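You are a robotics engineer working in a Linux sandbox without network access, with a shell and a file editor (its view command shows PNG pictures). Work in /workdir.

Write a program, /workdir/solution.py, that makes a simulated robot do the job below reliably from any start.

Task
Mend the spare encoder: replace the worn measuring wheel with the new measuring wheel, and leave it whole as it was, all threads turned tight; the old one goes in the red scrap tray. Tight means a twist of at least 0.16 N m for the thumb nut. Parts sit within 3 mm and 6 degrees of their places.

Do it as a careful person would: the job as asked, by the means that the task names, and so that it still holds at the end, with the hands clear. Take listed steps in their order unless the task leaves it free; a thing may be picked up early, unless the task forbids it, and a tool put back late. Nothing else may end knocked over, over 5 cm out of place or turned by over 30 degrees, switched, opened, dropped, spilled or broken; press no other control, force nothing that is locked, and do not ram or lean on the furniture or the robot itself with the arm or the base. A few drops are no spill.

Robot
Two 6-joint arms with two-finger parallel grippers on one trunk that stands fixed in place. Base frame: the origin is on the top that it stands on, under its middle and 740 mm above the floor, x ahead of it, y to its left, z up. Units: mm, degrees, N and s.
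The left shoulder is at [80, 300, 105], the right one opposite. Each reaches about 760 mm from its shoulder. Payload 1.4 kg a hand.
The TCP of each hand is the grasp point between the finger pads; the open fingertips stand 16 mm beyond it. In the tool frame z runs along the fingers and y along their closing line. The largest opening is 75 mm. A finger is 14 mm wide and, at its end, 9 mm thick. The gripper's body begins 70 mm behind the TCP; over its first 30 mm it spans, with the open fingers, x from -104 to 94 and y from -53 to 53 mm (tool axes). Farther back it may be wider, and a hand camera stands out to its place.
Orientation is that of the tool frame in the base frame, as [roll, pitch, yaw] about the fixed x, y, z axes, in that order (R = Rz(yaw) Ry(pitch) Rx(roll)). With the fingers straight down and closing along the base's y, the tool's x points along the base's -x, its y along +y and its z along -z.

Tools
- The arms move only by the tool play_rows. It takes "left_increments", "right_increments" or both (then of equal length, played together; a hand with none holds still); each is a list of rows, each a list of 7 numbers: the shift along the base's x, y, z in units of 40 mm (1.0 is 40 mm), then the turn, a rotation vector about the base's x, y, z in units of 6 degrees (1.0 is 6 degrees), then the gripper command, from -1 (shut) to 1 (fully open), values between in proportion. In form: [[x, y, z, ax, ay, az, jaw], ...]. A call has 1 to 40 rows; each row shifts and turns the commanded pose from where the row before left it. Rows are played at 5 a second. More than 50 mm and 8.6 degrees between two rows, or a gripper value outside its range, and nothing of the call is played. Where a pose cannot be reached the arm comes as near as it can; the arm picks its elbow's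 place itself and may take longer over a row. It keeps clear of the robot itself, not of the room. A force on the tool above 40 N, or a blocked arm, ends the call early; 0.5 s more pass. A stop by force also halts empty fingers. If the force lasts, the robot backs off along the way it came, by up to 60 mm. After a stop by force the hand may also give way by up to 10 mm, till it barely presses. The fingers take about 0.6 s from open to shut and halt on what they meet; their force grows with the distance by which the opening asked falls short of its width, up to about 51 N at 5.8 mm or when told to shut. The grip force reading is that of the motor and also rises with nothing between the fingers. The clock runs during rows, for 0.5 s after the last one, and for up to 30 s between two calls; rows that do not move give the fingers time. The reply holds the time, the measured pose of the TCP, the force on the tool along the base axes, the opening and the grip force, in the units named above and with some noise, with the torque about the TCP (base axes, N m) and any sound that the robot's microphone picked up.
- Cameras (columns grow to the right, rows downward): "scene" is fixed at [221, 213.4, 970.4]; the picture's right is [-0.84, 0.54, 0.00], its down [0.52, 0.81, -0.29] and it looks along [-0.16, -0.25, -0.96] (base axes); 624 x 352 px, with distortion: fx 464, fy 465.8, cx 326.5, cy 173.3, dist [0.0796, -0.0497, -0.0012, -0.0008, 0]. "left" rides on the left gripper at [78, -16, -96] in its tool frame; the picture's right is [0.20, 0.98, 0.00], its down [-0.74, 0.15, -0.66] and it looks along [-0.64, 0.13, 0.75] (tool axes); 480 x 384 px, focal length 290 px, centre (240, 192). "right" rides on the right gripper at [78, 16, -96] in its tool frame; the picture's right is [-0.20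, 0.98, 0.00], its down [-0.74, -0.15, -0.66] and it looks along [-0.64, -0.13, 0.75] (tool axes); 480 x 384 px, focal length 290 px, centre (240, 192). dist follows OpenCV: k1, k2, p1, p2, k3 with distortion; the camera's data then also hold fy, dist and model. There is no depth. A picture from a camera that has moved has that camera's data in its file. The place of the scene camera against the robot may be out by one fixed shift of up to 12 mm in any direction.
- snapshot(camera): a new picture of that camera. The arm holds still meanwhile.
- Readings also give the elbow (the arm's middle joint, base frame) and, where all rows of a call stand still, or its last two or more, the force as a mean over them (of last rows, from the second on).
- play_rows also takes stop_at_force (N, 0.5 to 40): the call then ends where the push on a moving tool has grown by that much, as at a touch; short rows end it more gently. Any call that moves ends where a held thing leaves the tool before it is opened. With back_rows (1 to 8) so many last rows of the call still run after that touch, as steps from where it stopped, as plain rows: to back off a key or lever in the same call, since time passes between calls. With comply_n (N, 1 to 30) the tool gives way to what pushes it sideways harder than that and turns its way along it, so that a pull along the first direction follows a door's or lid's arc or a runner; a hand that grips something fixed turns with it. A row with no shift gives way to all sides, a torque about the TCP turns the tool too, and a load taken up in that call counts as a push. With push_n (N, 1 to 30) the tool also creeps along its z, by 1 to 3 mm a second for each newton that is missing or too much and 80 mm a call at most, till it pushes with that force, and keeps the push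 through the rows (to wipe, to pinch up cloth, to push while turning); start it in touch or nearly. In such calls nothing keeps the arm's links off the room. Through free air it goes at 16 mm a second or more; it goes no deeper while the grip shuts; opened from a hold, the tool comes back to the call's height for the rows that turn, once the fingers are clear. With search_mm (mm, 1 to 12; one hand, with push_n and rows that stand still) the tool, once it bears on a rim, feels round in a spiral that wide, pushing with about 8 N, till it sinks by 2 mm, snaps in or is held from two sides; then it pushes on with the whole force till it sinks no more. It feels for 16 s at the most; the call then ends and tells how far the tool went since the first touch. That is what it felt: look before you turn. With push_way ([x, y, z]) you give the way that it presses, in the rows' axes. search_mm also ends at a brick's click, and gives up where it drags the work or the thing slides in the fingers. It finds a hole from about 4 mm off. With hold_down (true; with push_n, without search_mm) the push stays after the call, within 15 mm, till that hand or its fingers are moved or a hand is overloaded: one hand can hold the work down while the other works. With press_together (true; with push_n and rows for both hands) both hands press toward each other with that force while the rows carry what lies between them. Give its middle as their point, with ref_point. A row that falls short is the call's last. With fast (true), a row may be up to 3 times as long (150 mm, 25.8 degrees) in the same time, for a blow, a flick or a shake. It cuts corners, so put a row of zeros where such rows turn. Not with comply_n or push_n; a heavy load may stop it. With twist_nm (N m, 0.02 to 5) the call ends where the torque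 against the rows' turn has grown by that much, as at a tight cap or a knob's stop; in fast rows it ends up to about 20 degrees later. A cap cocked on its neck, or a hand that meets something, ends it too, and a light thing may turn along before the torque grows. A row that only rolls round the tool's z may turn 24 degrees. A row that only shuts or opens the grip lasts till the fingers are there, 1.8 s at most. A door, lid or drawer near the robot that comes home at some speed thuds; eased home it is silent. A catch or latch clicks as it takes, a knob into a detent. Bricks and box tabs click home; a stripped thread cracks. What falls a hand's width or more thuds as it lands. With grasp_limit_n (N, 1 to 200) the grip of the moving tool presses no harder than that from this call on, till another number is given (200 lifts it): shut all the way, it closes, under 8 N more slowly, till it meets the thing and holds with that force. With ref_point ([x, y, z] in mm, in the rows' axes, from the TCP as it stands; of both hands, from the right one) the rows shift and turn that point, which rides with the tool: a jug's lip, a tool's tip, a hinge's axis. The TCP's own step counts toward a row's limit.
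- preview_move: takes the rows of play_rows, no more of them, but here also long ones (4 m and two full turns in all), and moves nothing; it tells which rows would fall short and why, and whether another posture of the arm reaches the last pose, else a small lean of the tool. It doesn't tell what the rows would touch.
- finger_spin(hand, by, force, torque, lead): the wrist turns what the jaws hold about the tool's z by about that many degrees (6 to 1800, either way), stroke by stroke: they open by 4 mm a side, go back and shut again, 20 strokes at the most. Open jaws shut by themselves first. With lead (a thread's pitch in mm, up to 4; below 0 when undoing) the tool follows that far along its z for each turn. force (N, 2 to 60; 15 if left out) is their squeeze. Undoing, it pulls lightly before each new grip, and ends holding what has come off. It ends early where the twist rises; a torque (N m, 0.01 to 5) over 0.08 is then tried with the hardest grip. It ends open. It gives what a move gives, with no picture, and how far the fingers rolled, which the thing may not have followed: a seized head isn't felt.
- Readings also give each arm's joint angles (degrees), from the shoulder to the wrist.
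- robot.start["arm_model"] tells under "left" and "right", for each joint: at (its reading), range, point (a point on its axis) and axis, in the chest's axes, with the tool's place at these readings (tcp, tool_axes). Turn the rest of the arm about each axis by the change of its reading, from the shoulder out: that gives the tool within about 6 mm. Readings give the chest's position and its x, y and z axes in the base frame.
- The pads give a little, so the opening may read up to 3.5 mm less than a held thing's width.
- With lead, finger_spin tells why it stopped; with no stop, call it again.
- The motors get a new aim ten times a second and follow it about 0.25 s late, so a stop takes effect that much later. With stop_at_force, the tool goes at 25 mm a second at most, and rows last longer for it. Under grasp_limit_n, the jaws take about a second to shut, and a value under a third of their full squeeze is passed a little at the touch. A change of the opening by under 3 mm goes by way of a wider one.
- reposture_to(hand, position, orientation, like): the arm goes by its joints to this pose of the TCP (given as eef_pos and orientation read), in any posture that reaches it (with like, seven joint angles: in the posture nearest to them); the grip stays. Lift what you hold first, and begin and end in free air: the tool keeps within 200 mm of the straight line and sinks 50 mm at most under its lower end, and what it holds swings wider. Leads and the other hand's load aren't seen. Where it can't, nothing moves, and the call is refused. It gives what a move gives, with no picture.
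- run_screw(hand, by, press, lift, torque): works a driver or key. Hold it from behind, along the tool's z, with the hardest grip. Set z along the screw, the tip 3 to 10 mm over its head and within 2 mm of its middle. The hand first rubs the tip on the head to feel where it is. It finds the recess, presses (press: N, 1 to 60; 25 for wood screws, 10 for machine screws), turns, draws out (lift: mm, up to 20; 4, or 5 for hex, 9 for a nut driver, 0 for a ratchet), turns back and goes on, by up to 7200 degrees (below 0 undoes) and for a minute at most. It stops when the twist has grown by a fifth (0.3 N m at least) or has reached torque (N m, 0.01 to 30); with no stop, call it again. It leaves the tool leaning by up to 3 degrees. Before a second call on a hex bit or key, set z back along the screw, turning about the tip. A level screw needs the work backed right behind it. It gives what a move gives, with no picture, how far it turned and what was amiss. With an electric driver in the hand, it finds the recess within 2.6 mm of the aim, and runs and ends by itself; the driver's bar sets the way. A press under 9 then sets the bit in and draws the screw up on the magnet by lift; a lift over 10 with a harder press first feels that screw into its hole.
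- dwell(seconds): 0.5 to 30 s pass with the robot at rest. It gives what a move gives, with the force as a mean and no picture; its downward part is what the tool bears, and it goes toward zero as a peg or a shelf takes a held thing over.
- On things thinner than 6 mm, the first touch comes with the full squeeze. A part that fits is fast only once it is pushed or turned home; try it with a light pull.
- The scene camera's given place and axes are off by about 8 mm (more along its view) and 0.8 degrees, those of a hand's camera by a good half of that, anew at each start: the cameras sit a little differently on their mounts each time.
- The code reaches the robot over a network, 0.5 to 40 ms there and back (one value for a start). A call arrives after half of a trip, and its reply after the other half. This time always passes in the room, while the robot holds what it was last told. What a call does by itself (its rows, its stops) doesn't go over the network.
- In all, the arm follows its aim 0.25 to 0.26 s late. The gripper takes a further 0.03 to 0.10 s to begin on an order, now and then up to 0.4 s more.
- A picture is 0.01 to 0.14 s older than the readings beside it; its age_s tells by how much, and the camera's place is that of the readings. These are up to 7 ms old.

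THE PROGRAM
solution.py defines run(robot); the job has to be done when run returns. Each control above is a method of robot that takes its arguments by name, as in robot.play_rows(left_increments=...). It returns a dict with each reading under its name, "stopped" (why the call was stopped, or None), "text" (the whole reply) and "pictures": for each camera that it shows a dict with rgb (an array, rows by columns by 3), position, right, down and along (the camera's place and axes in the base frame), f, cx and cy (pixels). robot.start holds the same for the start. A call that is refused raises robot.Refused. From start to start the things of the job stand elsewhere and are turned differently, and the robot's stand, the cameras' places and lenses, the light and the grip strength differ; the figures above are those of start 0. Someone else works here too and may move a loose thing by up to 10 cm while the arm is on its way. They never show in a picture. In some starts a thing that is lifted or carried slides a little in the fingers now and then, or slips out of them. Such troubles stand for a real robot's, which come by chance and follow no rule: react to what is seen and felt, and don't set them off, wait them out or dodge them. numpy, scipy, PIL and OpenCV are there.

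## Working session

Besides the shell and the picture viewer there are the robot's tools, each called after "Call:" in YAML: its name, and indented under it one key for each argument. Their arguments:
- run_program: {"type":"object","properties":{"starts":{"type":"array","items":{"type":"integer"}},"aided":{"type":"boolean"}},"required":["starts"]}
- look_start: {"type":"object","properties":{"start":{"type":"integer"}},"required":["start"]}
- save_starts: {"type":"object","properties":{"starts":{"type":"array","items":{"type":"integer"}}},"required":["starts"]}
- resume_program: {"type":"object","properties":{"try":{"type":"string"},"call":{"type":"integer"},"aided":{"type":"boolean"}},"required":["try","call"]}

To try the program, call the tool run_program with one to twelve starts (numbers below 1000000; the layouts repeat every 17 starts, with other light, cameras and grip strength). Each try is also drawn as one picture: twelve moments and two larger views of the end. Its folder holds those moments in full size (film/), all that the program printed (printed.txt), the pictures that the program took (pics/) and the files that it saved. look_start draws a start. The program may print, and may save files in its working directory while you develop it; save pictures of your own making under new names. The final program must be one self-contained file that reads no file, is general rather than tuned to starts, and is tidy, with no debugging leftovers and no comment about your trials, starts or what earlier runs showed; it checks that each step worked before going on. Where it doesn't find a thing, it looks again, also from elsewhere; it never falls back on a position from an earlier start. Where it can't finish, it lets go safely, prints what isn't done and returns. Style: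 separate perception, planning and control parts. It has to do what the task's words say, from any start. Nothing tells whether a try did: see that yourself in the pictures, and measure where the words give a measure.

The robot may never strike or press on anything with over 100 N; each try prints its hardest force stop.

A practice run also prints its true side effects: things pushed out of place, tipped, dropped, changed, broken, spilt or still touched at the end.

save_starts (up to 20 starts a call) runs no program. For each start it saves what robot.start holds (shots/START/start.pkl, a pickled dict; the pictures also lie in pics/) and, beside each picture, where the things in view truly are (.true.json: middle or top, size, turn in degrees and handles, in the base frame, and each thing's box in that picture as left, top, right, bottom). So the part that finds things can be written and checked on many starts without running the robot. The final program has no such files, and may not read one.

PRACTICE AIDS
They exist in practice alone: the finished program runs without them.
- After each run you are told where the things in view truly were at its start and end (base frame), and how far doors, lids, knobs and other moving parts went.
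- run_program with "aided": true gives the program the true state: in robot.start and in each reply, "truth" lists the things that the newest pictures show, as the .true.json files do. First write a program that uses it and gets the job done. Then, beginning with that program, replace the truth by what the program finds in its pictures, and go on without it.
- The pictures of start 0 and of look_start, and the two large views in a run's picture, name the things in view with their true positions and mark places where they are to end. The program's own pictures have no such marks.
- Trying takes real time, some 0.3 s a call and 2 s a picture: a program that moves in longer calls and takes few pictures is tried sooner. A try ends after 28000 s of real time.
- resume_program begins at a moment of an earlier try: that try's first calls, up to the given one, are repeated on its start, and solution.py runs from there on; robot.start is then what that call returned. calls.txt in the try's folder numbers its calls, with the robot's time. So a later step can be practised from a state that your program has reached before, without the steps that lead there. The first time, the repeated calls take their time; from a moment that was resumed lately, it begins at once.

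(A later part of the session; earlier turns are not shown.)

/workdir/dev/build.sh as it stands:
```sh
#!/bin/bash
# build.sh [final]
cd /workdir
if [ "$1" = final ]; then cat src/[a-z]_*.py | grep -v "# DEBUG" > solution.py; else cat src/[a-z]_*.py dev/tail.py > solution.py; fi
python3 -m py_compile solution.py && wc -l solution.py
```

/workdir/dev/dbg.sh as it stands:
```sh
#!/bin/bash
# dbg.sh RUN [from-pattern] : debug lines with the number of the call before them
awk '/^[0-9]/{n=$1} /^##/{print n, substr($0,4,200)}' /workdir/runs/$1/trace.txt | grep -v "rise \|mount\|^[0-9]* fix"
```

View /workdir/runs/037_start404/film.png

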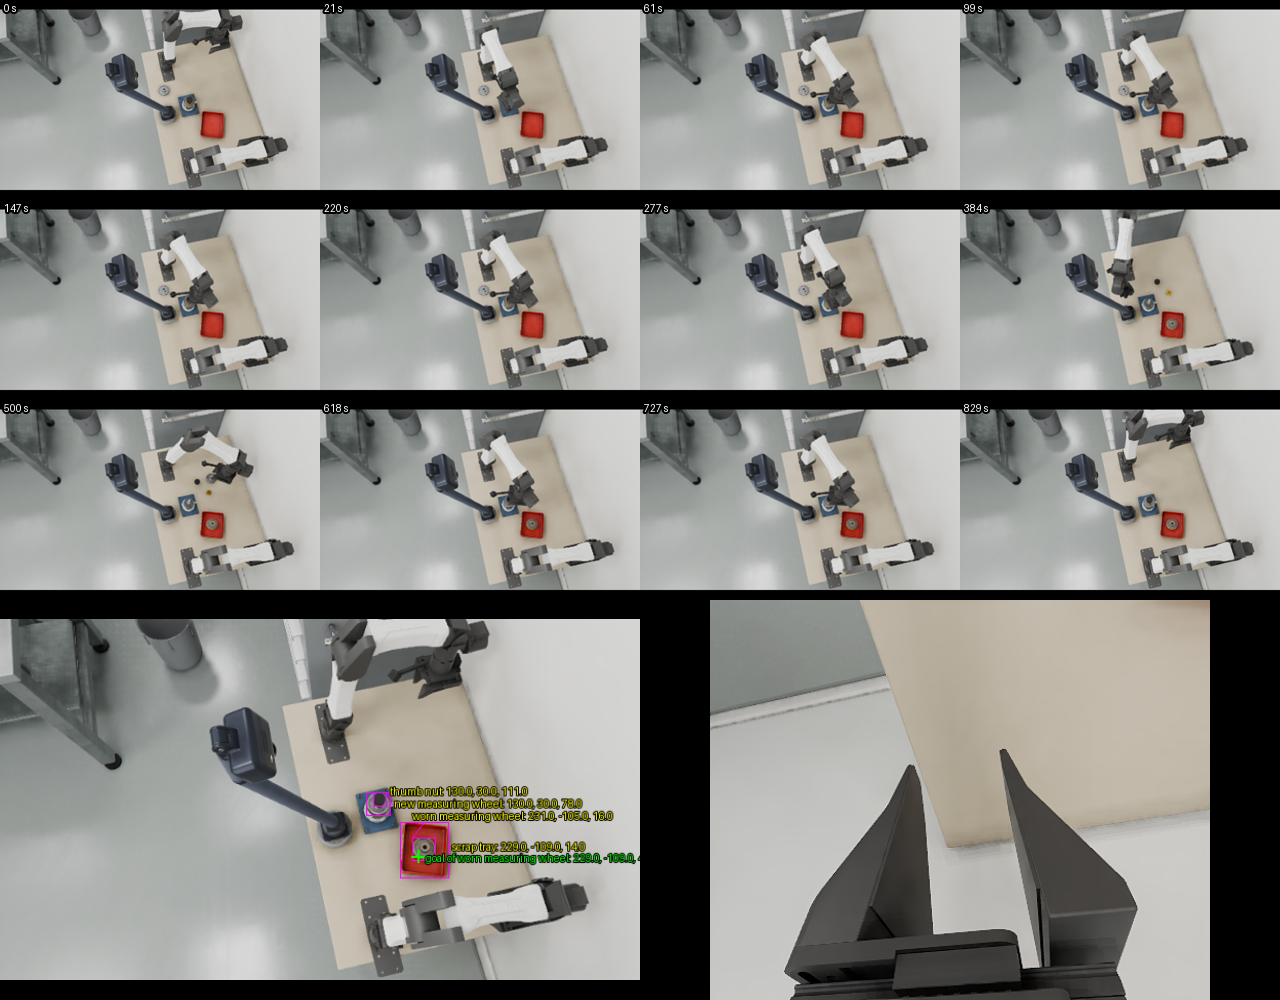

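```bash
cd /workdir; head -5 runs/037_start404/calls.txt; grep -n -v "preview" runs/037_start404/calls.txt | awk -F: '$1>190' | cut -c1-200 | head -120
```

```text
1 0.6 s snapshot
2 0.6 s snapshot
3 9.1 s snapshot
4 9.4 s snapshot
5 9.8 s preview_move
191:191 319.7 s play_rows
192:192 319.7 s snapshot
193:193 320.7 s play_rows
194:194 321.4 s play_rows
195:195 322.1 s play_rows
196:196 322.9 s play_rows
197:197 323.6 s play_rows
198:198 324.3 s play_rows
199:199 325.0 s play_rows
200:200 325.7 s play_rows
201:201 326.5 s play_rows
202:202 327.2 s play_rows
203:203 327.9 s play_rows
204:204 328.6 s play_rows
205:205 329.3 s play_rows
206:206 330.2 s play_rows
207:207 330.9 s play_rows
208:208 331.6 s play_rows
209:209 332.3 s play_rows
210:210 333.8 s play_rows
211:211 335.1 s play_rows
212:212 335.1 s snapshot
214:214 338.2 s play_rows
583:583 355.0 s play_rows
587:587 356.9 s play_rows
588:588 356.9 s snapshot
633:633 364.4 s play_rows
934:934 380.7 s play_rows
935:935 380.7 s snapshot
936:936 381.5 s play_rows
937:937 382.3 s play_rows
938:938 383.0 s play_rows
939:939 383.7 s play_rows
940:940 384.4 s play_rows
941:941 385.1 s play_rows
942:942 385.9 s play_rows
943:943 386.6 s play_rows
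944:944 387.3 s play_rows
946:946 388.1 s play_rows
948:948 388.9 s play_rows
950:950 389.6 s play_rows
952:952 390.3 s play_rows
954:954 391.1 s play_rows
956:956 391.8 s play_rows
958:958 392.5 s play_rows
959:959 394.2 s play_rows
961:961 399.0 s play_rows
965:965 405.8 s play_rows
966:966 405.8 s snapshot
971:971 411.7 s play_rows
972:972 411.7 s snapshot
1020:1020 419.9 s play_rows
1021:1021 419.9 s snapshot
1023:1023 422.3 s play_rows
1024:1024 423.1 s play_rows
1025:1025 423.8 s play_rows
1026:1026 424.5 s play_rows
1027:1027 424.5 s snapshot
1028:1028 425.3 s play_rows
1029:1029 426.0 s play_rows
1030:1030 426.8 s play_rows
1031:1031 427.5 s play_rows
1032:1032 428.2 s play_rows
1033:1033 429.3 s play_rows
1034:1034 430.7 s play_rows
1035:1035 431.8 s play_rows
1036:1036 432.9 s play_rows
1038:1038 438.9 s play_rows
1040:1040 442.6 s play_rows
1041:1041 442.6 s snapshot
1043:1043 450.5 s play_rows
1044:1044 450.5 s snapshot
1048:1048 457.5 s play_rows
1049:1049 457.5 s snapshot
1097:1097 463.6 s play_rows
1098:1098 463.6 s snapshot
1100:1100 473.6 s play_rows
1101:1101 473.7 s snapshot
1103:1103 475.0 s play_rows
1104:1104 475.7 s play_rows
1105:1105 476.5 s play_rows
1106:1106 477.2 s play_rows
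1107:1107 477.2 s snapshot
1108:1108 478.0 s play_rows
1109:1109 478.7 s play_rows
1110:1110 479.5 s play_rows
1111:1111 480.6 s play_rows
1112:1112 481.7 s play_rows
1113:1113 481.7 s snapshot
1116:1116 488.4 s play_rows
1117:1117 489.1 s play_rows
1118:1118 489.8 s play_rows
1119:1119 490.5 s play_rows
1120:1120 491.3 s play_rows
1121:1121 492.0 s play_rows
1122:1122 492.7 s play_rows
1123:1123 493.4 s play_rows
1124:1124 494.1 s play_rows
1125:1125 494.9 s play_rows
1126:1126 495.6 s play_rows
1127:1127 496.3 s play_rows
1128:1128 497.0 s play_rows
1129:1129 498.1 s play_rows
1130:1130 499.5 s play_rows
1131:1131 500.2 s play_rows
1133:1133 502.0 s play_rows
1134:1134 502.0 s snapshot
1136:1136 503.5 s play_rows
1137:1137 504.2 s play_rows
1138:1138 504.9 s play_rows
1139:1139 504.9 s snapshot
1140:1140 505.8 s play_rows
1141:1141 506.5 s play_rows
1142:1142 507.2 s play_rows
1143:1143 507.9 s play_rows
1144:1144 509.0 s play_rows
1145:1145 510.4 s play_rows
1146:1146 510.4 s snapshot
1148:1148 514.1 s play_rows
1149:1149 514.1 s snapshot
```

```bash
cd /workdir; dev/build.sh
```

```text
1981 solution.py
```

Call:
run_program:
  starts: [400,405,404,309,402,411,371,372,373,374,375,376]
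  aided: true

```text
start 400: the program ran to its end; ended at 717 s after 399 calls; force stops 0; side effects: none; picture: runs/038_start400/film.png
truly, at the start (base frame, mm): new measuring wheel middle [191.0, 211.0, 12.0], turned -37.0 degrees; thumb nut middle [130.0, 30.0, 111.0], turned -90.0 degrees; worn measuring wheel middle [130.0, 30.0, 78.0], turned -90.0 degrees; red scrap tray top [222.0, -174.0, 4.0], turned -104.0 degrees; scrap tray middle [222.0, -174.0, 14.0], turned -104.0 degrees
truly, at the end (base frame, mm): new measuring wheel middle [130.0, 30.0, 78.0], turned 31.0 degrees; clamp washer middle [130.0, 30.0, 95.0], turned -97.0 degrees; thumb nut middle [130.0, 30.0, 111.0], turned 13.0 degrees; worn measuring wheel middle [227.0, -175.0, 16.0], turned -115.0 degrees; red scrap tray top [222.0, -174.0, 4.0], turned -104.0 degrees; scrap tray middle [222.0, -174.0, 14.0], turned -104.0 degrees
Done: the new wheel is on, the thumb nut is tight and the worn wheel is in the tray.

start 405: the program ran to its end; ended at 672 s after 401 calls; force stops 0; side effects: none; picture: runs/038_start405/film.png
truly, at the start (base frame, mm): new measuring wheel middle [12.0, 148.0, 12.0], turned -97.0 degrees; thumb nut middle [130.0, 30.0, 111.0], turned -90.0 degrees; worn measuring wheel middle [130.0, 30.0, 78.0], turned -90.0 degrees; red scrap tray top [172.0, -127.0, 4.0], turned -69.0 degrees; scrap tray middle [172.0, -127.0, 14.0], turned -69.0 degrees
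truly, at the end (base frame, mm): new measuring wheel middle [130.0, 30.0, 78.0], turned 29.0 degrees; clamp washer middle [130.0, 30.0, 95.0], turned -97.0 degrees; thumb nut middle [130.0, 30.0, 111.0], turned 28.0 degrees; worn measuring wheel middle [174.0, -125.0, 16.0], turned -94.0 degrees; red scrap tray top [172.0, -127.0, 4.0], turned -69.0 degrees; scrap tray middle [172.0, -127.0, 14.0], turned -69.0 degrees
Done: the new wheel is on, the thumb nut is tight and the worn wheel is in the tray.

start 404: the program ran to its end; ended at 652 s after 432 calls; force stops 0; side effects: none; picture: runs/038_start404/film.png
truly, at the start (base frame, mm): new measuring wheel middle [14.0, 150.0, 12.0], turned -34.0 degrees; thumb nut middle [130.0, 30.0, 111.0], turned -90.0 degrees; worn measuring wheel middle [130.0, 30.0, 78.0], turned -90.0 degrees; red scrap tray top [229.0, -109.0, 4.0], turned -109.0 degrees; scrap tray middle [229.0, -109.0, 14.0], turned -109.0 degrees
truly, at the end (base frame, mm): new measuring wheel middle [130.0, 30.0, 78.0], turned 31.0 degrees; clamp washer middle [130.0, 30.0, 95.0], turned -99.0 degrees; thumb nut middle [130.0, 30.0, 111.0], turned 8.0 degrees; worn measuring wheel middle [231.0, -107.0, 16.0], turned -101.0 degrees; red scrap tray top [229.0, -109.0, 4.0], turned -109.0 degrees; scrap tray middle [229.0, -109.0, 14.0], turned -109.0 degrees
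Done: the new wheel is on, the thumb nut is tight and the worn wheel is in the tray.

start 309: the program ran to its end; ended at 665 s after 393 calls; force stops 0; side effects: none; picture: runs/038_start309/film.png
truly, at the start (base frame, mm): new measuring wheel middle [-1.0, 140.0, 12.0], turned -55.0 degrees; clamp washer middle [130.0, 30.0, 95.0], turned -90.0 degrees; thumb nut middle [130.0, 30.0, 111.0], turned -90.0 degrees; worn measuring wheel middle [130.0, 30.0, 78.0], turned -90.0 degrees; red scrap tray top [108.0, -138.0, 4.0], turned -98.0 degrees; scrap tray middle [108.0, -138.0, 14.0], turned -98.0 degrees
truly, at the end (base frame, mm): new measuring wheel middle [130.0, 30.0, 78.0], turned 88.0 degrees; clamp washer middle [130.0, 31.0, 95.0], turned -96.0 degrees; thumb nut middle [130.0, 30.0, 111.0], turned 26.0 degrees; worn measuring wheel middle [123.0, -140.0, 16.0], turned -127.0 degrees; red scrap tray top [108.0, -138.0, 4.0], turned -98.0 degrees; scrap tray middle [108.0, -138.0, 14.0], turned -98.0 degrees
Done: the new wheel is on, the thumb nut is tight and the worn wheel is in the tray.

start 402: the program ran to its end; ended at 704 s after 403 calls; force stops 0; side effects: none; picture: runs/038_start402/film.png
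truly, at the start (base frame, mm): new measuring wheel middle [217.0, 192.0, 12.0], turned -105.0 degrees; thumb nut middle [130.0, 30.0, 111.0], turned -90.0 degrees; worn measuring wheel middle [130.0, 30.0, 78.0], turned -90.0 degrees; red scrap tray top [222.0, -135.0, 4.0], turned -84.0 degrees; scrap tray middle [222.0, -135.0, 14.0], turned -84.0 degrees
truly, at the end (base frame, mm): new measuring wheel middle [130.0, 30.0, 78.0], turned -89.0 degrees; clamp washer middle [129.0, 30.0, 95.0], turned -74.0 degrees; thumb nut middle [130.0, 30.0, 111.0], turned 28.0 degrees; worn measuring wheel middle [225.0, -136.0, 16.0], turned -104.0 degrees; red scrap tray top [222.0, -135.0, 4.0], turned -84.0 degrees; scrap tray middle [222.0, -135.0, 14.0], turned -84.0 degrees
Setback: the washer is not where it was.
Done: the new wheel is on, the thumb nut is tight and the worn wheel is in the tray.

start 411: the program ran to its end; ended at 702 s after 386 calls; force stops 0; side effects: none; picture: runs/038_start411/film.png
truly, at the start (base frame, mm): new measuring wheel middle [-1.0, 140.0, 12.0], turned -55.0 degrees; thumb nut middle [130.0, 30.0, 111.0], turned -90.0 degrees; worn measuring wheel middle [130.0, 30.0, 78.0], turned -90.0 degrees; red scrap tray top [108.0, -138.0, 4.0], turned -98.0 degrees; scrap tray middle [108.0, -138.0, 14.0], turned -98.0 degrees
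truly, at the end (base frame, mm): new measuring wheel middle [130.0, 30.0, 78.0], turned 90.0 degrees; clamp washer middle [131.0, 30.0, 95.0], turned -97.0 degrees; thumb nut middle [130.0, 30.0, 111.0], turned 27.0 degrees; worn measuring wheel middle [110.0, -139.0, 16.0], turned -122.0 degrees; red scrap tray top [108.0, -138.0, 4.0], turned -98.0 degrees; scrap tray middle [108.0, -138.0, 14.0], turned -98.0 degrees
Done: the new wheel is on, the thumb nut is tight and the worn wheel is in the tray.

start 371: the program ran to its end; ended at 840 s after 483 calls; force stops 1, the hardest at 40 N; side effects: none; picture: runs/038_start371/film.png
truly, at the start (base frame, mm): new measuring wheel middle [12.0, 148.0, 12.0], turned -97.0 degrees; thumb nut middle [130.0, 30.0, 111.0], turned -90.0 degrees; worn measuring wheel middle [130.0, 30.0, 78.0], turned -90.0 degrees; red scrap tray top [172.0, -127.0, 4.0], turned -69.0 degrees; scrap tray middle [172.0, -127.0, 14.0], turned -69.0 degrees
truly, at the end (base frame, mm): new measuring wheel middle [130.0, 30.0, 78.0], turned 30.0 degrees; clamp washer middle [130.0, 30.0, 95.0], turned -82.0 degrees; thumb nut middle [130.0, 30.0, 111.0], turned 30.0 degrees; worn measuring wheel middle [172.0, -128.0, 16.0], turned -94.0 degrees; red scrap tray top [172.0, -127.0, 4.0], turned -69.0 degrees; scrap tray middle [172.0, -127.0, 14.0], turned -69.0 degrees
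Setback: the washer slipped out of the fingers.
Setback: the new wheel slipped out of the fingers.
Setback: the new wheel does not go down the spindle.
Setback: the washer slipped out of the fingers.
Done: the new wheel is on, the thumb nut is tight and the worn wheel is in the tray.

start 372: the program ran to its end; ended at 647 s after 395 calls; force stops 0; side effects: none; picture: runs/038_start372/film.png
truly, at the start (base frame, mm): new measuring wheel middle [101.0, 147.0, 12.0], turned -67.0 degrees; clamp washer middle [130.0, 30.0, 95.0], turned -90.0 degrees; thumb nut middle [130.0, 30.0, 111.0], turned -90.0 degrees; worn measuring wheel middle [130.0, 30.0, 78.0], turned -90.0 degrees; red scrap tray top [219.0, -177.0, 4.0], turned -58.0 degrees; scrap tray middle [219.0, -177.0, 14.0], turned -58.0 degrees
truly, at the end (base frame, mm): new measuring wheel middle [130.0, 30.0, 78.0], turned 31.0 degrees; clamp washer middle [129.0, 30.0, 95.0], turned -98.0 degrees; thumb nut middle [130.0, 30.0, 111.0], turned 27.0 degrees; worn measuring wheel middle [226.0, -178.0, 16.0], turned -113.0 degrees; red scrap tray top [219.0, -177.0, 4.0], turned -58.0 degrees; scrap tray middle [219.0, -177.0, 14.0], turned -58.0 degrees
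Done: the new wheel is on, the thumb nut is tight and the worn wheel is in the tray.

start 373: the program ran to its end; ended at 711 s after 396 calls; force stops 0; side effects: none; picture: runs/038_start373/film.png
truly, at the start (base frame, mm): new measuring wheel middle [45.0, 153.0, 12.0], turned -36.0 degrees; clamp washer middle [130.0, 30.0, 95.0], turned -90.0 degrees; thumb nut middle [130.0, 30.0, 111.0], turned -90.0 degrees; worn measuring wheel middle [130.0, 30.0, 78.0], turned -90.0 degrees; red scrap tray top [167.0, -160.0, 4.0], turned -97.0 degrees; scrap tray middle [167.0, -160.0, 14.0], turned -97.0 degrees
truly, at the end (base frame, mm): new measuring wheel middle [130.0, 30.0, 78.0], turned -89.0 degrees; clamp washer middle [130.0, 31.0, 95.0], turned -98.0 degrees; thumb nut middle [130.0, 30.0, 111.0], turned 28.0 degrees; worn measuring wheel middle [180.0, -168.0, 16.0], turned -145.0 degrees; red scrap tray top [167.0, -160.0, 4.0], turned -97.0 degrees; scrap tray middle [167.0, -160.0, 14.0], turned -97.0 degrees
Done: the new wheel is on, the thumb nut is tight and the worn wheel is in the tray.

start 374: the program ran to its end; ended at 704 s after 379 calls; force stops 0; side effects: none; picture: runs/038_start374/film.png
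truly, at the start (base frame, mm): new measuring wheel middle [151.0, 184.0, 12.0], turned -57.0 degrees; clamp washer middle [130.0, 30.0, 95.0], turned -90.0 degrees; thumb nut middle [130.0, 30.0, 111.0], turned -90.0 degrees; worn measuring wheel middle [130.0, 30.0, 78.0], turned -90.0 degrees; red scrap tray top [245.0, -165.0, 4.0], turned -91.0 degrees; scrap tray middle [245.0, -165.0, 14.0], turned -91.0 degrees
truly, at the end (base frame, mm): new measuring wheel middle [130.0, 30.0, 78.0], turned -30.0 degrees; clamp washer middle [130.0, 30.0, 95.0], turned -98.0 degrees; thumb nut middle [130.0, 30.0, 111.0], turned 27.0 degrees; worn measuring wheel middle [253.0, -169.0, 16.0], turned -113.0 degrees; red scrap tray top [245.0, -165.0, 4.0], turned -91.0 degrees; scrap tray middle [245.0, -165.0, 14.0], turned -91.0 degrees
Done: the new wheel is on, the thumb nut is tight and the worn wheel is in the tray.

start 375: the program ran to its end; ended at 718 s after 376 calls; force stops 0; side effects: none; picture: runs/038_start375/film.png
truly, at the start (base frame, mm): new measuring wheel middle [198.0, 184.0, 12.0], turned -65.0 degrees; thumb nut middle [130.0, 30.0, 111.0], turned -90.0 degrees; worn measuring wheel middle [130.0, 30.0, 78.0], turned -90.0 degrees; red scrap tray top [190.0, -190.0, 4.0], turned -103.0 degrees; scrap tray middle [190.0, -190.0, 14.0], turned -103.0 degrees
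truly, at the end (base frame, mm): new measuring wheel middle [130.0, 30.0, 78.0], turned -30.0 degrees; clamp washer middle [130.0, 30.0, 95.0], turned -97.0 degrees; thumb nut middle [130.0, 30.0, 111.0], turned 27.0 degrees; worn measuring wheel middle [195.0, -198.0, 16.0], turned -153.0 degrees; red scrap tray top [190.0, -190.0, 4.0], turned -103.0 degrees; scrap tray middle [190.0, -190.0, 14.0], turned -103.0 degrees
Done: the new wheel is on, the thumb nut is tight and the worn wheel is in the tray.

start 376: the program ran to its end; ended at 619 s after 398 calls; force stops 0; side effects: none; picture: runs/038_start376/film.png
truly, at the start (base frame, mm): new measuring wheel middle [172.0, 182.0, 12.0], turned -63.0 degrees; thumb nut middle [130.0, 30.0, 111.0], turned -90.0 degrees; worn measuring wheel middle [130.0, 30.0, 78.0], turned -90.0 degrees; red scrap tray top [228.0, -104.0, 4.0], turned -117.0 degrees; scrap tray middle [228.0, -104.0, 14.0], turned -117.0 degrees
truly, at the end (base frame, mm): new measuring wheel middle [130.0, 30.0, 78.0], turned -29.0 degrees; clamp washer middle [130.0, 30.0, 95.0], turned -100.0 degrees; thumb nut middle [130.0, 30.0, 111.0], turned 22.0 degrees; worn measuring wheel middle [228.0, -103.0, 16.0], turned -101.0 degrees; red scrap tray top [228.0, -104.0, 4.0], turned -117.0 degrees; scrap tray middle [228.0, -104.0, 14.0], turned -117.0 degrees
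Done: the new wheel is on, the thumb nut is tight and the worn wheel is in the tray.
```

```bash
cd /workdir; grep -n "stopped\|Setback" runs/038_start371/trace.txt | cut -c1-330; dev/dbg.sh 038_start371 | sed -n 18,110p
```

```text
176:142 rise<lift_clear<lift_off<take<take_off<persist t308.5 l d[ 0.   0.  29.2  0.   0.   0. ] p[118.6, 17.6, 134.8] o[-178.7, 3.0, 122.5] F[0.3, 0.4, 0.5] Mz-0.04 w0.3 g42.3 stopped in row 5 (left hand): the held thing left the tool; the commanded pose is now the measured one
177:## Setback: the washer slipped out of the fingers.
293:## Setback: the new wheel slipped out of the fingers.
384:## Setback: the new wheel does not go down the spindle.
385:294 rise<withdraw<free_hand<persist t495.9 l d[ 0.   0.  63.4  0.   0.   0. ] p[120.2, 12.9, 113.4] o[179.8, 6.6, 133.0] F[1.5, -2.1, -0.4] Mz-0.18 w20.8 g55.2 stops so far: 1, the hardest at 40 N | stopped in row 8 (left hand): the force on the tool passed its limit at 40 N (the readings are from after the stop); the comman
421:323 rise<take_from_table<take<fit<persist t526.4 l d[ 0.   0.  27.7  0.   0.   0. ] p[248.9, 62.5, 43.6] o[-179.4, 2.4, 134.8] F[0.4, 0.0, 0.5] Mz-0.01 w0.0 g42.0 stops so far: 1, the hardest at 40 N | stopped in row 3 (left hand): the held thing left the tool; the commanded pose is now the measured one
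422:## Setback: the washer slipped out of the fingers.
607:471 screw_on<fasten<persist t824.4 l d[   0.     0.    -0.4    2.8   -8.1 -119.7] p[119.5, 16.4, 125.5] o[-177.1, 3.2, 148.3] F[0.3, -0.8, 0.4] Mz-0.11 w31.7 g54.8 stops so far: 1, the hardest at 40 N | stopped in row 4 (left hand): the torque grew by the amount asked; the commanded pose is now the measured one
612:476 screw_on<fasten<persist t832.2 l d[  0.    0.   -0.2   1.5  -4.7 -69.8] p[119.1, 13.7, 125.7] o[-179.4, 3.9, 113.8] F[0.6, -0.3, -0.6] Mz-0.08 w32.3 g54.6 stops so far: 1, the hardest at 40 N | stopped in row 10 (left hand): the torque grew by the amount asked; the commanded pose is now the measured one
613:## final 17 stopped in row 10 (left hand): the torque grew by the amount asked; the commanded pose is now the measured one 12.973368062672535
197 spot scrap tray [ 165.1 -115.5    0. ] 0.77
208 set down [ 165.3 -115.2    2.2] 1
218 table worn wheel [ 162.9 -119.1    2.9] 0 95 1.0 48
218 spot scrap tray [ 170.2 -110.7    0. ] 0.43
221 hover left [  9.7 153.   29.9] heading -75 lean 8 rank 0
223 table new wheel [  0.4 153.1   2.6] 1 176 0.79 68
224 hover left [  1.9 152.9  32.8] heading -77 lean 8 rank 0
229 table new wheel [ -0.3 152.6   2.4] 0 71 0.87 71
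232 miss [ 0.6 -0.2 -0.4 -0.   0.1  0.3] 0.0
234 Setback: the new wheel slipped out of the fingers.
239 spindle new wheel [ 0.1  0.5 -2.2 -0.2 -0.  -0. ] 0.15 12
242 spot new wheel [  9.4 159.    0. ] 0.96
243 hover left [ 10.8 159.3  29.9] heading -60 lean 8 rank 0
245 spot new wheel [  3. 160.   0.] 0.81
246 hover left [  4.1 159.2  29.9] heading -105 lean 8 rank 0
248 spot new wheel [  4.  158.4   0. ] 0.83
248 lying new wheel [(61, 1, 96), (17, 158, 41), (16, 157, 10), (15, 161, 32), (13, 151, 65), (8, 148, -35), (7, 128, 142)] [  1.9 159.8  -1.8] [np.float64(0.65)]
248 lying new wheel [(122, 1, 152), (30, 165, -8), (23, 160, -34), (23, 164, 15), (21, 152, 54), (21, 163, 28), (10, 131, 138)] [  3.3 159.2  -1.4] [np.float64(0.65)]
249 hover left [  4.8 159.3  28.9] heading -60 lean 8 rank 0
251 table new wheel [  2.  159.   -1.1] 1 157 0.81 68
252 hover left [  3.5 159.1  29.3] heading -62 lean 8 rank 0
257 table new wheel [  0.4 158.8  -1.1] 0 138 0.82 67
260 miss [-0.  -0.2 -0.  -0.   0.1 -0.1] 0.0
263 held new wheel 0.77 54 [ 3.5  0.1 29.6] [-10.8   0.7]
263 bore in hand 11.2 22.4
266 held new wheel 0.86 60 [ 2.6  0.3 29.8] [-7.5 -0.4]
266 bore in hand 1.6 21.1
273 held new wheel 0.86 60 [ 2.6  0.2 29.7] [-7.5 -0.3]
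273 bore in hand 0.3 20.7
273 miss [-1.7 -0.7  0.6  0.2  0.   0.3]
284 gap 18.7 [ 0.3  1.  30.4  0.9  0.2  0.3]
285 gap 17.9 [-0.4  0.7 31.2  1.7  0.5  2.8]
286 gap 17.0 [-0.   0.8 32.1  1.6  0.7  2.7]
287 gap 16.5 [-0.6  0.9 32.6  1.5  0.4  2.8]
289 gap 15.2 [-0.7  0.9 33.9  1.4  0.5  2.6]
290 gap 14.2 [-0.3  0.8 34.9  1.6  0.4  2.9]
291 gap 13.4 [-0.7  0.9 35.7  1.7  0.5  2.7]
292 gap 12.6 [-0.5  1.  36.5  1.5  0.4  2.9]
293 Setback: the new wheel does not go down the spindle.
302 spindle new wheel [-0.  -0.2 -0.2  0.   0.1  0. ] 0.9 75
303 hover left [258.8  77.   17.3] heading 0 lean 0 rank 0
305 table washer [262.3  78.7  -7.5] 0 -13 0.94 45
306 hover left [262.3  78.7   9.9] heading 0 lean 0 rank 0
311 table washer [261.2  78.   -6.2] 0 175 1.0 48
315 miss [-1.  -0.1 -0.1  0.1  0.1 -0.1] 6.4
323 Setback: the washer slipped out of the fingers.
328 spindle washer [ 0.  -0.  14.4  0.  -0.  -0. ] 0.1 5
331 spot washer [257.8  78.2   0. ] 1.0
332 hover left [257.8  78.2  17.3] heading 0 lean 0 rank 0
334 spot washer [259.  82.   0.] 0.98
335 hover left [259.   82.   17.3] heading -45 lean 0 rank 0
337 spot washer [259.8  82.7   0. ] 0.99
337 lying washer [(35, 3, 117), (34, 3, 120), (34, 3, 103), (34, 3, 112), (33, 5, 93), (33, 4, 140), (30, 176, -78)] [260.3  80.9  -5.4] [np.float64(0.89)]
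337 lying washer [(68, 1, 135), (68, 1, 99), (68, 1, 132), (68, 1, 129), (67, 1, 84), (67, 1, 136), (61, 179, -108)] [259.3  81.   -4. ] [np.float64(0.86)]
338 hover left [259.4  81.   13.6] heading 0 lean 0 rank 0
340 table washer [262.1  80.6  -7.1] 0 -25 0.94 45
341 hover left [262.1  80.6  10.3] heading 0 lean 0 rank 0
347 table washer [261.3  80.2  -5.8] 0 45 1.0 48
351 miss [-1.1  0.3 -0.1 -0.   0.1 -0.1] 7.3
359 held washer 1.0 28 [-2.4  0.3 18.2] [-0.1 -0.1]
362 held washer 0.97 29 [-2.3 -0.  20. ] [-2.2  0.9]
367 held washer 0.93 27 [-2.2 -0.  19.8] [-2.3  1.4]
367 miss [ 0.3 -1.1  1.1 -0.  -0.4  0. ]
376 gap -0.3 [-0.2  0.1 25.4  1.3  0.4 -0.2]
382 spindle washer [ 0.1 -0.1 -0.9 -0.   0.   0. ] 0.83 40
383 hover left [203.7 151.6  22. ] heading 0 lean 0 rank 0
385 table thumb nut [200.6 156.7  -5.1] 1 -152 0.96 46
386 hover left [200.7 156.7  17. ] heading 0 lean 0 rank 0
391 table thumb nut [200.3 156.   -5.6] 1 173 0.9 43
395 miss [ 0.3 -0.5  0.6  0.1 -0.1 -0. ] 0.0
398 held thumb nut 0.97 31 [-0.9  0.2 21.1] [ 0.  -0.3]
401 held thumb nut 0.91 30 [-0.7  0.1 24.4] [-1.8 -0.1]
407 held thumb nut 0.85 28 [-1.7  0.2 25.3] [-0.3 -0. ]
407 miss [-0.   0.6  2.3  0.1  1.6  0. ]
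413 nut at [  0.5   0.2 107.2]
414 nut at [ -4.6   1.4 107.5]
481 spindle thumb nut [ 0.3 -0.6 -0.5  0.2  0.1  0. ] 0.85 41
483 Done: the new wheel is on, the thumb nut is tight and the worn wheel is in the tray.
483 real time 813
```

```bash
cd /workdir; for d in runs/036_start* runs/038_start*; do echo "$d $(grep -h '## gap' $d/trace.txt | awk '{printf "%s ", $3}')"; done
```

```text
runs/036_start322 -0.3 -0.3 
runs/036_start360 -0.4 -0.1 
runs/036_start361 -0.5 0.0 
runs/036_start362 -0.5 0.4 
runs/036_start363 -0.4 0.9 
runs/036_start364 -0.3 -0.4 
runs/036_start365 -0.3 -2.1 
runs/036_start366 -0.6 -1.0 
runs/036_start367 -0.3 -1.3 
runs/036_start368 -0.5 -0.3 
runs/036_start369 -0.4 20.6 0.4 
runs/036_start370 -1.1 -1.2 
runs/038_start309 -0.6 -0.4 
runs/038_start371 18.7 17.9 17.0 16.5 15.2 14.2 13.4 12.6 -0.3 
runs/038_start372 -0.4 -1.2 
runs/038_start373 -0.6 0.8 
runs/038_start374 -0.6 1.1 
runs/038_start375 -0.7 -0.4 
runs/038_start376 -0.8 -0.0 
runs/038_start400 -0.2 -0.6 
runs/038_start402 -0.5 -1.1 
runs/038_start404 -1.0 -1.6 
runs/038_start405 -0.5 -0.3 
runs/038_start411 -0.1 0.6 
```

```bash
cd /workdir; sed -n 345,400p runs/038_start371/trace.txt | cut -c1-260; echo; grep -n -B22 -A14 "gap 20.6" runs/036_start369/trace.txt | cut -c1-230
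```

```text
267 _steer<lower<bring_over_stud<slide_on<fit<persis t436.2 l d[ 2.1 -2.8 -4.   1.7  0.7  1.7] p[120.0, 16.1, 160.8] o[-177.0, 12.1, 136.0] F[-2.1, 5.1, -4.6] Mz-0.07 w22.5 g54.9 
268 _steer<lower<bring_over_stud<slide_on<fit<persis t436.9 l d[ 0.4  0.3 -4.   0.7  0.4  0.3] p[121.6, 16.5, 159.0] o[-177.1, 11.8, 136.4] F[-0.8, -1.6, 0.3] Mz-0.06 w22.5 g54.3 
269 _steer<lower<bring_over_stud<slide_on<fit<persis t437.6 l d[ 0.  0. -4.  0.  0.  0.] p[121.9, 15.8, 157.3] o[-177.0, 11.9, 136.4] F[0.0, -1.1, 2.3] Mz-0.02 w22.5 g54.9 
270 _steer<lower<bring_over_stud<slide_on<fit<persis t438.4 l d[ 0.  0. -4.  0.  0.  0.] p[121.5, 16.1, 152.5] o[-177.1, 11.7, 136.4] F[-0.2, -1.7, 1.8] Mz-0.02 w22.5 g54.8 
271 _steer<lower<bring_over_stud<slide_on<fit<persis t439.1 l d[-0.7  0.3 -1.3  0.4  0.2  0.1] p[121.6, 16.5, 151.8] o[-177.2, 11.6, 136.4] F[-1.1, 0.3, -0.1] Mz-0.04 w22.5 g55.1 
272 _steer<lower<bring_over_stud<slide_on<fit<persis t439.8 l d[-0.7  0.1 -2.   0.3  0.2  0. ] p[121.1, 16.8, 150.1] o[-177.4, 11.2, 136.4] F[-0.4, 0.7, 0.6] Mz-0.02 w22.5 g55.4 
273 look<sight_encoder<bring_over_stud<slide_on<fit< left new m [131, 31, 126] y30 t0; clamp [256, 71, 5] y-69 t0; thumb [196, 147, 11] y-4 t0; worn  [172, -128, 16] y-94 t0
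## held new wheel 0.86 60 [ 2.6  0.2 29.7] [-7.5 -0.3]
## bore in hand 0.3 20.7
## fix [ 7.7 19.8 -5.9  4.   1.  -2.9] 0.94 82
## miss [-1.7 -0.7  0.6  0.2  0.   0.3]
274 _steer<settle<bring_over_stud<slide_on<fit<persi t440.9 l d[-1.4 -0.5  0.4  0.2  0.   0.2] p[120.3, 16.2, 149.8] o[-177.3, 11.2, 137.0] F[0.6, 0.6, 1.5] Mz-0.08 w22.5 g54.9 
275 _steer<lower<slide_on<fit<persist t441.8 l d[-0.5 -0.  -4.   0.1 -0.  -0.2] p[120.3, 17.5, 146.2] o[-177.4, 10.8, 136.9] F[-2.0, 4.5, -2.1] Mz0.08 w22.5 g55.0 
276 _steer<lower<slide_on<fit<persist t442.5 l d[-0.5 -0.7 -4.  -0.  -0.1 -0.1] p[119.3, 16.6, 143.5] o[-177.4, 10.9, 136.8] F[0.6, -0.1, 1.6] Mz-0.01 w22.5 g54.6 
277 _steer<lower<slide_on<fit<persist t443.2 l d[ 0.  -0.2 -4.  -0.  -0.1 -0.1] p[119.2, 16.4, 140.0] o[-177.4, 10.8, 136.8] F[-0.3, 0.7, 2.0] Mz-0.03 w22.5 g55.2 
278 _steer<lower<slide_on<fit<persist t444.2 l d[ 0.1 -0.1 -4.  -0.  -0.1 -0.1] p[119.1, 16.2, 134.0] o[-177.6, 10.7, 136.7] F[1.9, -3.9, 3.8] Mz-0.08 w22.5 g55.1 
279 _steer<lower<slide_on<fit<persist t444.9 l d[ 0.1 -0.  -4.  -0.1 -0.1 -0. ] p[119.5, 15.9, 129.6] o[-177.6, 10.8, 136.7] F[-0.3, -0.3, 1.8] Mz-0.04 w22.5 g55.1 
280 _steer<lower<slide_on<fit<persist t445.6 l d[-0.1  0.1 -4.  -0.1 -0.  -0. ] p[119.6, 15.5, 126.5] o[-177.6, 10.8, 136.7] F[0.5, -0.7, 0.8] Mz-0.06 w22.5 g55.5 
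281 _steer<lower<slide_on<fit<persist t446.4 l d[-0.1  0.3 -4.  -0.1 -0.  -0. ] p[119.5, 15.3, 123.2] o[-177.6, 10.8, 136.7] F[1.1, -0.6, 1.0] Mz0.0 w22.5 g55.3 
282 _steer<lower<slide_on<fit<persist t447.1 l d[-0.1  0.4 -4.  -0.1 -0.  -0. ] p[118.9, 14.8, 120.6] o[-177.4, 11.4, 136.6] F[0.1, 1.4, 1.7] Mz-0.15 w21.2 g55.1 
283 _steer<lower<slide_on<fit<persist t447.8 l d[ 0.2  0.7 -4.   0.2  0.1  0. ] p[119.1, 15.0, 120.6] o[-177.1, 11.8, 136.4] F[1.4, -3.4, 6.4] Mz-0.11 w21.2 g55.1 
284 _steer<lower<slide_on<fit<persist t448.6 l d[ 0.  0. -4.  0.  0.  0.] p[119.1, 15.1, 120.3] o[-177.0, 11.8, 136.4] F[0.2, -2.2, 6.9] Mz-0.1 w21.5 g55.6 
## gap 18.7 [ 0.3  1.  30.4  0.9  0.2  0.3]
285 wiggle<slide_on<fit<persist t454.1 l d[-0.   0.  -0.  -0.   0.2 -0.3] p[119.8, 15.4, 119.5] o[-176.9, 12.7, 134.0] F[0.0, 1.1, 5.5] Mz-0.39 w20.9 g55.0 
## gap 17.9 [-0.4  0.7 31.2  1.7  0.5  2.8]
286 wiggle<slide_on<fit<persist t459.6 l d[-0.   0.  -0.  -0.   0.2 -0.3] p[119.4, 15.3, 118.6] o[-177.1, 12.7, 134.0] F[0.1, 1.0, 4.7] Mz-0.4 w20.9 g55.2 
## gap 17.0 [-0.   0.8 32.1  1.6  0.7  2.7]
287 wiggle<slide_on<fit<persist t465.2 l d[-0.   0.  -0.  -0.   0.2 -0.3] p[120.0, 15.2, 118.1] o[-177.0, 12.5, 134.0] F[1.3, -3.9, 8.5] Mz-0.41 w20.9 g55.1 
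## gap 16.5 [-0.6  0.9 32.6  1.5  0.4  2.8]
288 wiggle<slide_on<fit<persist t470.7 l d[-0.   0.  -0.  -0.   0.2 -0.3] p[120.1, 15.2, 117.1] o[-177.0, 12.5, 134.0] F[0.6, -3.4, 7.2] Mz-0.41 w20.9 g55.8 
289 _steer<lower<slide_on<fit<persist t471.4 l d[ 0.  0. -4.  0.  0.  0.] p[120.1, 15.2, 116.8] o[-177.1, 12.5, 134.1] F[1.5, -4.1, 10.2] Mz-0.36 w20.9 g56.1 
## gap 15.2 [-0.7  0.9 33.9  1.4  0.5  2.6]
290 wiggle<slide_on<fit<persist t477.0 l d[-0.   0.  -0.  -0.   0.2 -0.3] p[119.7, 15.3, 115.8] o[-176.9, 12.6, 133.9] F[0.4, 3.3, 5.2] Mz-0.45 w20.9 g55.0 
## gap 14.2 [-0.3  0.8 34.9  1.6  0.4  2.9]
291 wiggle<slide_on<fit<persist t482.5 l d[-0.   0.  -0.  -0.   0.2 -0.3] p[120.1, 15.2, 115.0] o[-176.9, 12.7, 134.1] F[0.3, 2.5, 4.7] Mz-0.43 w20.9 g54.6 
## gap 13.4 [-0.7  0.9 35.7  1.7  0.5  2.7]
292 wiggle<slide_on<fit<persist t488.1 l d[-0.   0.  -0.  -0.   0.2 -0.3] p[119.9, 15.1, 114.2] o[-176.9, 12.5, 133.9] F[1.2, 0.8, 3.3] Mz-0.4 w20.9 g55.1 
## gap 12.6 [-0.5  1.  36.5  1.5  0.4  2.9]
293 wiggle<slide_on<fit<persist t493.6 l d[-0.   0.  -0.  -0.   0.2 -0.3] p[120.1, 14.8, 113.4] o[-177.0, 12.5, 133.9] F[0.8, -1.8, 5.0] Mz-0.43 w20.9 g55.6 
## Setback: the new wheel does not go down the spindle.
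294 rise<withdraw<free_hand<persist t495.9 l d[ 0.   0.  63.4  0.   0.   0. ] p[120.2, 12.9, 113.4] o[179.8, 6.6, 133.0] F[1.5, -2.1, -0.4] Mz-0.18 w20.8 g55.2 stops so far: 1, the hardest at 40 N | stopped in row 8 (left hand): the force on the tool passed it
295 withdraw<free_hand<persist t496.7 l d[0. 0. 0. 0. 0. 0.] p[120.1, 13.3, 113.4] o[179.8, 6.6, 133.0] F[0.2, -2.2, -0.4] Mz-0.21 w20.8 g54.6 stops so far: 1, the hardest at 40 N
296 grip<release<withdraw<free_hand<persist t497.8 l d[0. 0. 0. 0. 0. 0.] p[120.4, 13.2, 113.4] o[179.8, 6.6, 133.2] F[0.5, -1.4, 0.4] Mz-0.07 w38.6 g0.0 stops so far: 1, the hardest at 40 N
297 rise<withdraw<withdraw<free_hand<persist t499.3 l d[ 0.   0.  39.5  0.   0.   0. ] p[120.0, 14.7, 151.2] o[179.8, 6.5, 133.6] F[1.1, 2.4, -2.1] Mz-0.09 w38.6 g0.1 stops so far: 1, the hardest at 40 N
298 preview<route<go_to_rest<persist every row is in reach
299 travel<travel<go_to_rest<persist t502.9 l d[176.7 267.3 -25.4  -0.9   2.7  49.9] p[299.3, 281.3, 129.8] o[-179.6, 4.4, -176.0] F[5.4, -1.6, 1.7] Mz0.11 w38.6 g0.0 stops so far: 1, the hardest at 40 N
300 preview<route<go<visit_encoder<locate<persist every row is in reach
301 travel<travel<go<visit_encoder<locate<persist t506.7 l d[-176.6 -265.    38.4   -1.3  -11.9  -90.3] p[121.5, 16.9, 167.2] o[178.9, 16.5, 93.6] F[-0.2, 3.1, -2.5] Mz0.13 w38.6 g0.1 stops so far: 1, the hardest at 40 N
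302 look<sight_encoder<visit_encoder<locate<persist left new m [130, 30, 78] y30 t0; clamp [256, 71, 5] y-69 t0; thumb [196, 147, 11] y-4 t0; worn  [172, -128, 16] y-94 t0
## fix [ 9.9 19.2 -7.2  3.9  0.5 -2.6] 0.92 92
## spindle new wheel [-0.  -0.2 -0.2  0.   0.1  0. ] 0.9 75
303 preview<route<hover<take_from_table<take<fit<per every row is in reach
## hover left [258.8  77.   17.3] heading 0 lean 0 rank 0
304 travel<travel<hover<take_from_table<take<fit<per t511.6 l d[128.6  42.7 -91.4   8.9   8.6  41.5] p[248.5, 55.5, 82.5] o[-179.3, 5.2, 134.4] F[-1.0, 0.6, 2.2] Mz-0.06 w44.4 g0.0 stops so far: 1, the hardest at 40 N
305 look<sight_on_table<take_from_table<take<fit<per left new m [130, 30, 78] y30 t0; clamp [256, 71, 5] y-69 t0; thumb [196, 147, 11] y-4 t0; worn  [172, -128, 16] y-94 t0
## table washer [262.3  78.7  -7.5] 0 -13 0.94 45

369-293 ease_off<lower_round<take_from_table<take<fit<pe t435.6 l d[0.  0.  1.5 0.  0.  0. ] p[251.4, 80.9, 18.3] o[-175.6, 0.3, 135.7] F[-1.7, 1.8, -0.9] Mz-0.05 w44.8 g0.0 
370-294 grip<grasp<take_from_table<take<fit<persist t437.3 l d[0. 0. 0. 0. 0. 0.] p[251.6, 81.5, 18.8] o[-176.0, 0.1, 135.7] F[-2.3, 1.9, 0.2] Mz0.02 w26.6 g50.8 
371-295 rise<take_from_table<take<fit<persist t438.4 l d[ 0.  0. 22.  0.  0.  0.] p[250.6, 82.7, 34.2] o[-176.0, -1.1, 135.7] F[0.1, 0.6, -3.0] Mz-0.02 w26.6 g51.1 
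372-296 rise<take_from_table<take<fit<persist t439.1 l d[0.  0.  6.6 0.  0.  0. ] p[251.0, 82.8, 40.4] o[-176.0, -1.1, 135.8] F[1.9, -0.9, -2.5] Mz0.01 w26.6 g50.8 
373-297 look<take_from_table<take<fit<persist left new m [130, 30, 78] y30 t0; clamp [261, 78, 27] y-70 t1; thumb [204, 155, 11] y-5 t0; worn  [202, -120, 16] y-99 t0
374-## held washer 1.0 27 [-4.6  0.  15.6] [ 0.5 -0.4]
375-298 preview<route<go<bring_over_stud<slide_on<fit<pe every row is in reach
376-299 travel<travel<go<bring_over_stud<slide_on<fit<pe t441.7 l d[-132.3  -45.9   92.8   -2.1    0.1  -28.7] p[122.2, 33.9, 138.5] o[-174.9, 1.0, 107.8] F[3.1, -6.1, 3.1] Mz-0.01 w26.6 g50.9 
377-300 look<sight_encoder<bring_over_stud<slide_on<fit< left new m [130, 30, 78] y30 t0; clamp [132, 26, 123] y-98 t1; thumb [204, 155, 11] y-5 t0; worn  [202, -120, 16] y-99 t0
378-## held washer 1.0 27 [-4.5 -0.1 15.5] [ 0.1 -0.6]
379-## fix [ 18.3 -25.9  -3.7   1.5  -3.2  -4.1] 0.88 125
380-301 _steer<lower<bring_over_stud<slide_on<fit<persis t442.7 l d[-1.6  2.4 -4.   0.6 -0.6 -0. ] p[119.6, 37.0, 134.7] o[-175.1, 0.7, 107.4] F[2.1, -3.1, 0.8] Mz0.02 w26.6 g50.3 
381-302 _steer<lower<bring_over_stud<slide_on<fit<persis t443.4 l d[ 0.2  0.2 -0.5  0.4 -0.5  0.3] p[119.6, 37.6, 134.8] o[-175.7, 0.6, 107.3] F[0.7, -0.9, 0.1] Mz-0.05 w26.6 g50.6 
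382-303 _steer<lower<bring_over_stud<slide_on<fit<persis t444.2 l d[ 0.2 -0.2 -2.   0.2 -0.1  0.3] p[119.8, 36.7, 134.3] o[-175.7, 0.9, 107.5] F[1.4, -1.2, 1.5] Mz-0.08 w26.6 g50.9 
383-304 look<sight_encoder<bring_over_stud<slide_on<fit< left new m [130, 30, 78] y30 t0; clamp [129, 28, 120] y-99 t0; thumb [204, 155, 11] y-5 t0; worn  [202, -120, 16] y-99 t0
384-## held washer 0.93 25 [-4.3  0.  15.2] [ 0.3 -0.9]
385-## fix [ 18.  -26.1  -3.4   1.6  -3.   -4.2] 0.89 125
386-305 _steer<lower<bring_over_stud<slide_on<fit<persis t445.2 l d[ 0.  0. -2.  0.  0.  0.] p[119.4, 37.4, 131.9] o[-175.7, 0.7, 107.5] F[1.9, -4.0, 1.0] Mz-0.02 w26.6 g50.9 
387-## miss [ 0.8 -0.1  1.7  0.3  0.  -0. ]
388-306 _steer<lower<slide_on<fit<persist t446.1 l d[ 0.4 -0.1 -4.   0.1  0.  -0. ] p[119.8, 36.9, 129.7] o[-175.8, 0.7, 107.4] F[0.2, 1.2, 1.0] Mz-0.03 w26.6 g50.3 
389-307 _steer<lower<slide_on<fit<persist t446.8 l d[ 0.2  0.2 -4.   0.1  0.1  0. ] p[119.7, 36.6, 129.5] o[-175.8, 0.8, 107.5] F[2.6, -5.4, 6.6] Mz-0.08 w26.6 g51.1 
390-308 _steer<lower<slide_on<fit<persist t447.5 l d[ 0.  0. -4.  0.  0.  0.] p[119.6, 36.7, 129.2] o[-175.8, 1.3, 107.5] F[1.8, -4.8, 8.7] Mz-0.09 w26.6 g50.7 
391:## gap 20.6 [0.6 0.6 4.4 0.9 0.2 0. ]
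392-309 wiggle<slide_on<fit<persist t453.0 l d[ 0.   0.   0.  -0.   0.2 -0.3] p[119.9, 37.8, 119.6] o[-176.3, 0.4, 106.8] F[0.1, 0.9, -0.9] Mz-0.12 w26.6 g50.9 
393-310 _steer<lower<slide_on<fit<persist t453.7 l d[ 0.2 -0.3 -4.  -0.1  0.2  0.3] p[120.2, 38.0, 117.3] o[-176.3, 0.5, 107.1] F[0.9, -2.4, 1.2] Mz-0.11 w26.6 g50.8 
394-311 _steer<lower<slide_on<fit<persist t454.4 l d[ 0.  -0.4 -4.  -0.   0.3  0.2] p[120.4, 37.9, 115.1] o[-176.1, 0.5, 107.3] F[-0.6, -1.0, 1.9] Mz-0.04 w26.6 g50.4 
395-312 _steer<lower<slide_on<fit<persist t455.2 l d[ 0.  0. -4.  0.  0.  0.] p[120.4, 37.9, 111.7] o[-176.1, 0.6, 107.3] F[0.3, -0.4, 2.0] Mz-0.05 w26.6 g50.8 
396-313 _steer<lower<slide_on<fit<persist t455.9 l d[-0.1 -0.3 -4.   0.   0.2  0.1] p[120.3, 37.9, 109.4] o[-176.1, 0.6, 107.3] F[-0.8, -0.4, 3.7] Mz-0.1 w26.6 g50.7 
397-314 _steer<lower<slide_on<fit<persist t456.6 l d[-0.  -0.3 -4.   0.   0.2  0.1] p[120.3, 37.9, 109.3] o[-175.9, 0.8, 107.5] F[1.3, -4.3, 9.0] Mz-0.12 w26.6 g50.6 
398-315 _steer<lower<slide_on<fit<persist t457.5 l d[ 0.  0. -4.  0.  0.  0.] p[120.2, 37.9, 109.0] o[-175.9, 0.9, 107.5] F[1.5, -5.4, 13.8] Mz-0.08 w26.6 g51.0 
399-## gap 0.4 [ 0.  -0.6 24.6  0.4  0.2 -0. ]
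400-316 relax<release<let_go_on_spindle<slide_on<fit<per t458.2 l d[ 0.   0.  10.3  0.   0.   0. ] p[120.2, 38.3, 109.5] o[-175.9, 0.9, 107.5] F[-0.6, 2.8, 0.0] Mz-0.08 w26.6 g50.7 
401-317 grip<release<let_go_on_spindle<slide_on<fit<pers t459.3 l d[0. 0. 0. 0. 0. 0.] p[120.0, 38.2, 108.2] o[-175.7, 0.5, 107.5] F[-1.1, 2.9, -1.6] Mz-0.09 w45.0 g0.0 
402-318 rise<withdraw<let_go_on_spindle<slide_on<fit<per t460.9 l d[ 0.   0.  35.5  0.   0.   0. ] p[120.6, 37.6, 141.8] o[-175.7, 0.6, 107.9] F[-1.8, 4.4, -2.0] Mz-0.05 w45.0 g0.1 
403-319 preview<route<go<visit_encoder<let_go_on_spindle every row is in reach
404-320 travel<travel<go<visit_encoder<let_go_on_spindle t462.2 l d[  1.4  -4.9  13.  -12.6  -4.8   0.5] p[122.4, 30.5, 154.9] o[-175.8, 13.5, 108.8] F[1.8, -2.8, 3.2] Mz-0.05 w45.0 g0.0 
405-321 look<sight_encoder<visit_encoder<let_go_on_spind left new m [130, 30, 78] y30 t0; clamp [130, 30, 95] y-99 t0; thumb [204, 155, 11] y-5 t0; worn  [202, -120, 16] y-99 t0
```

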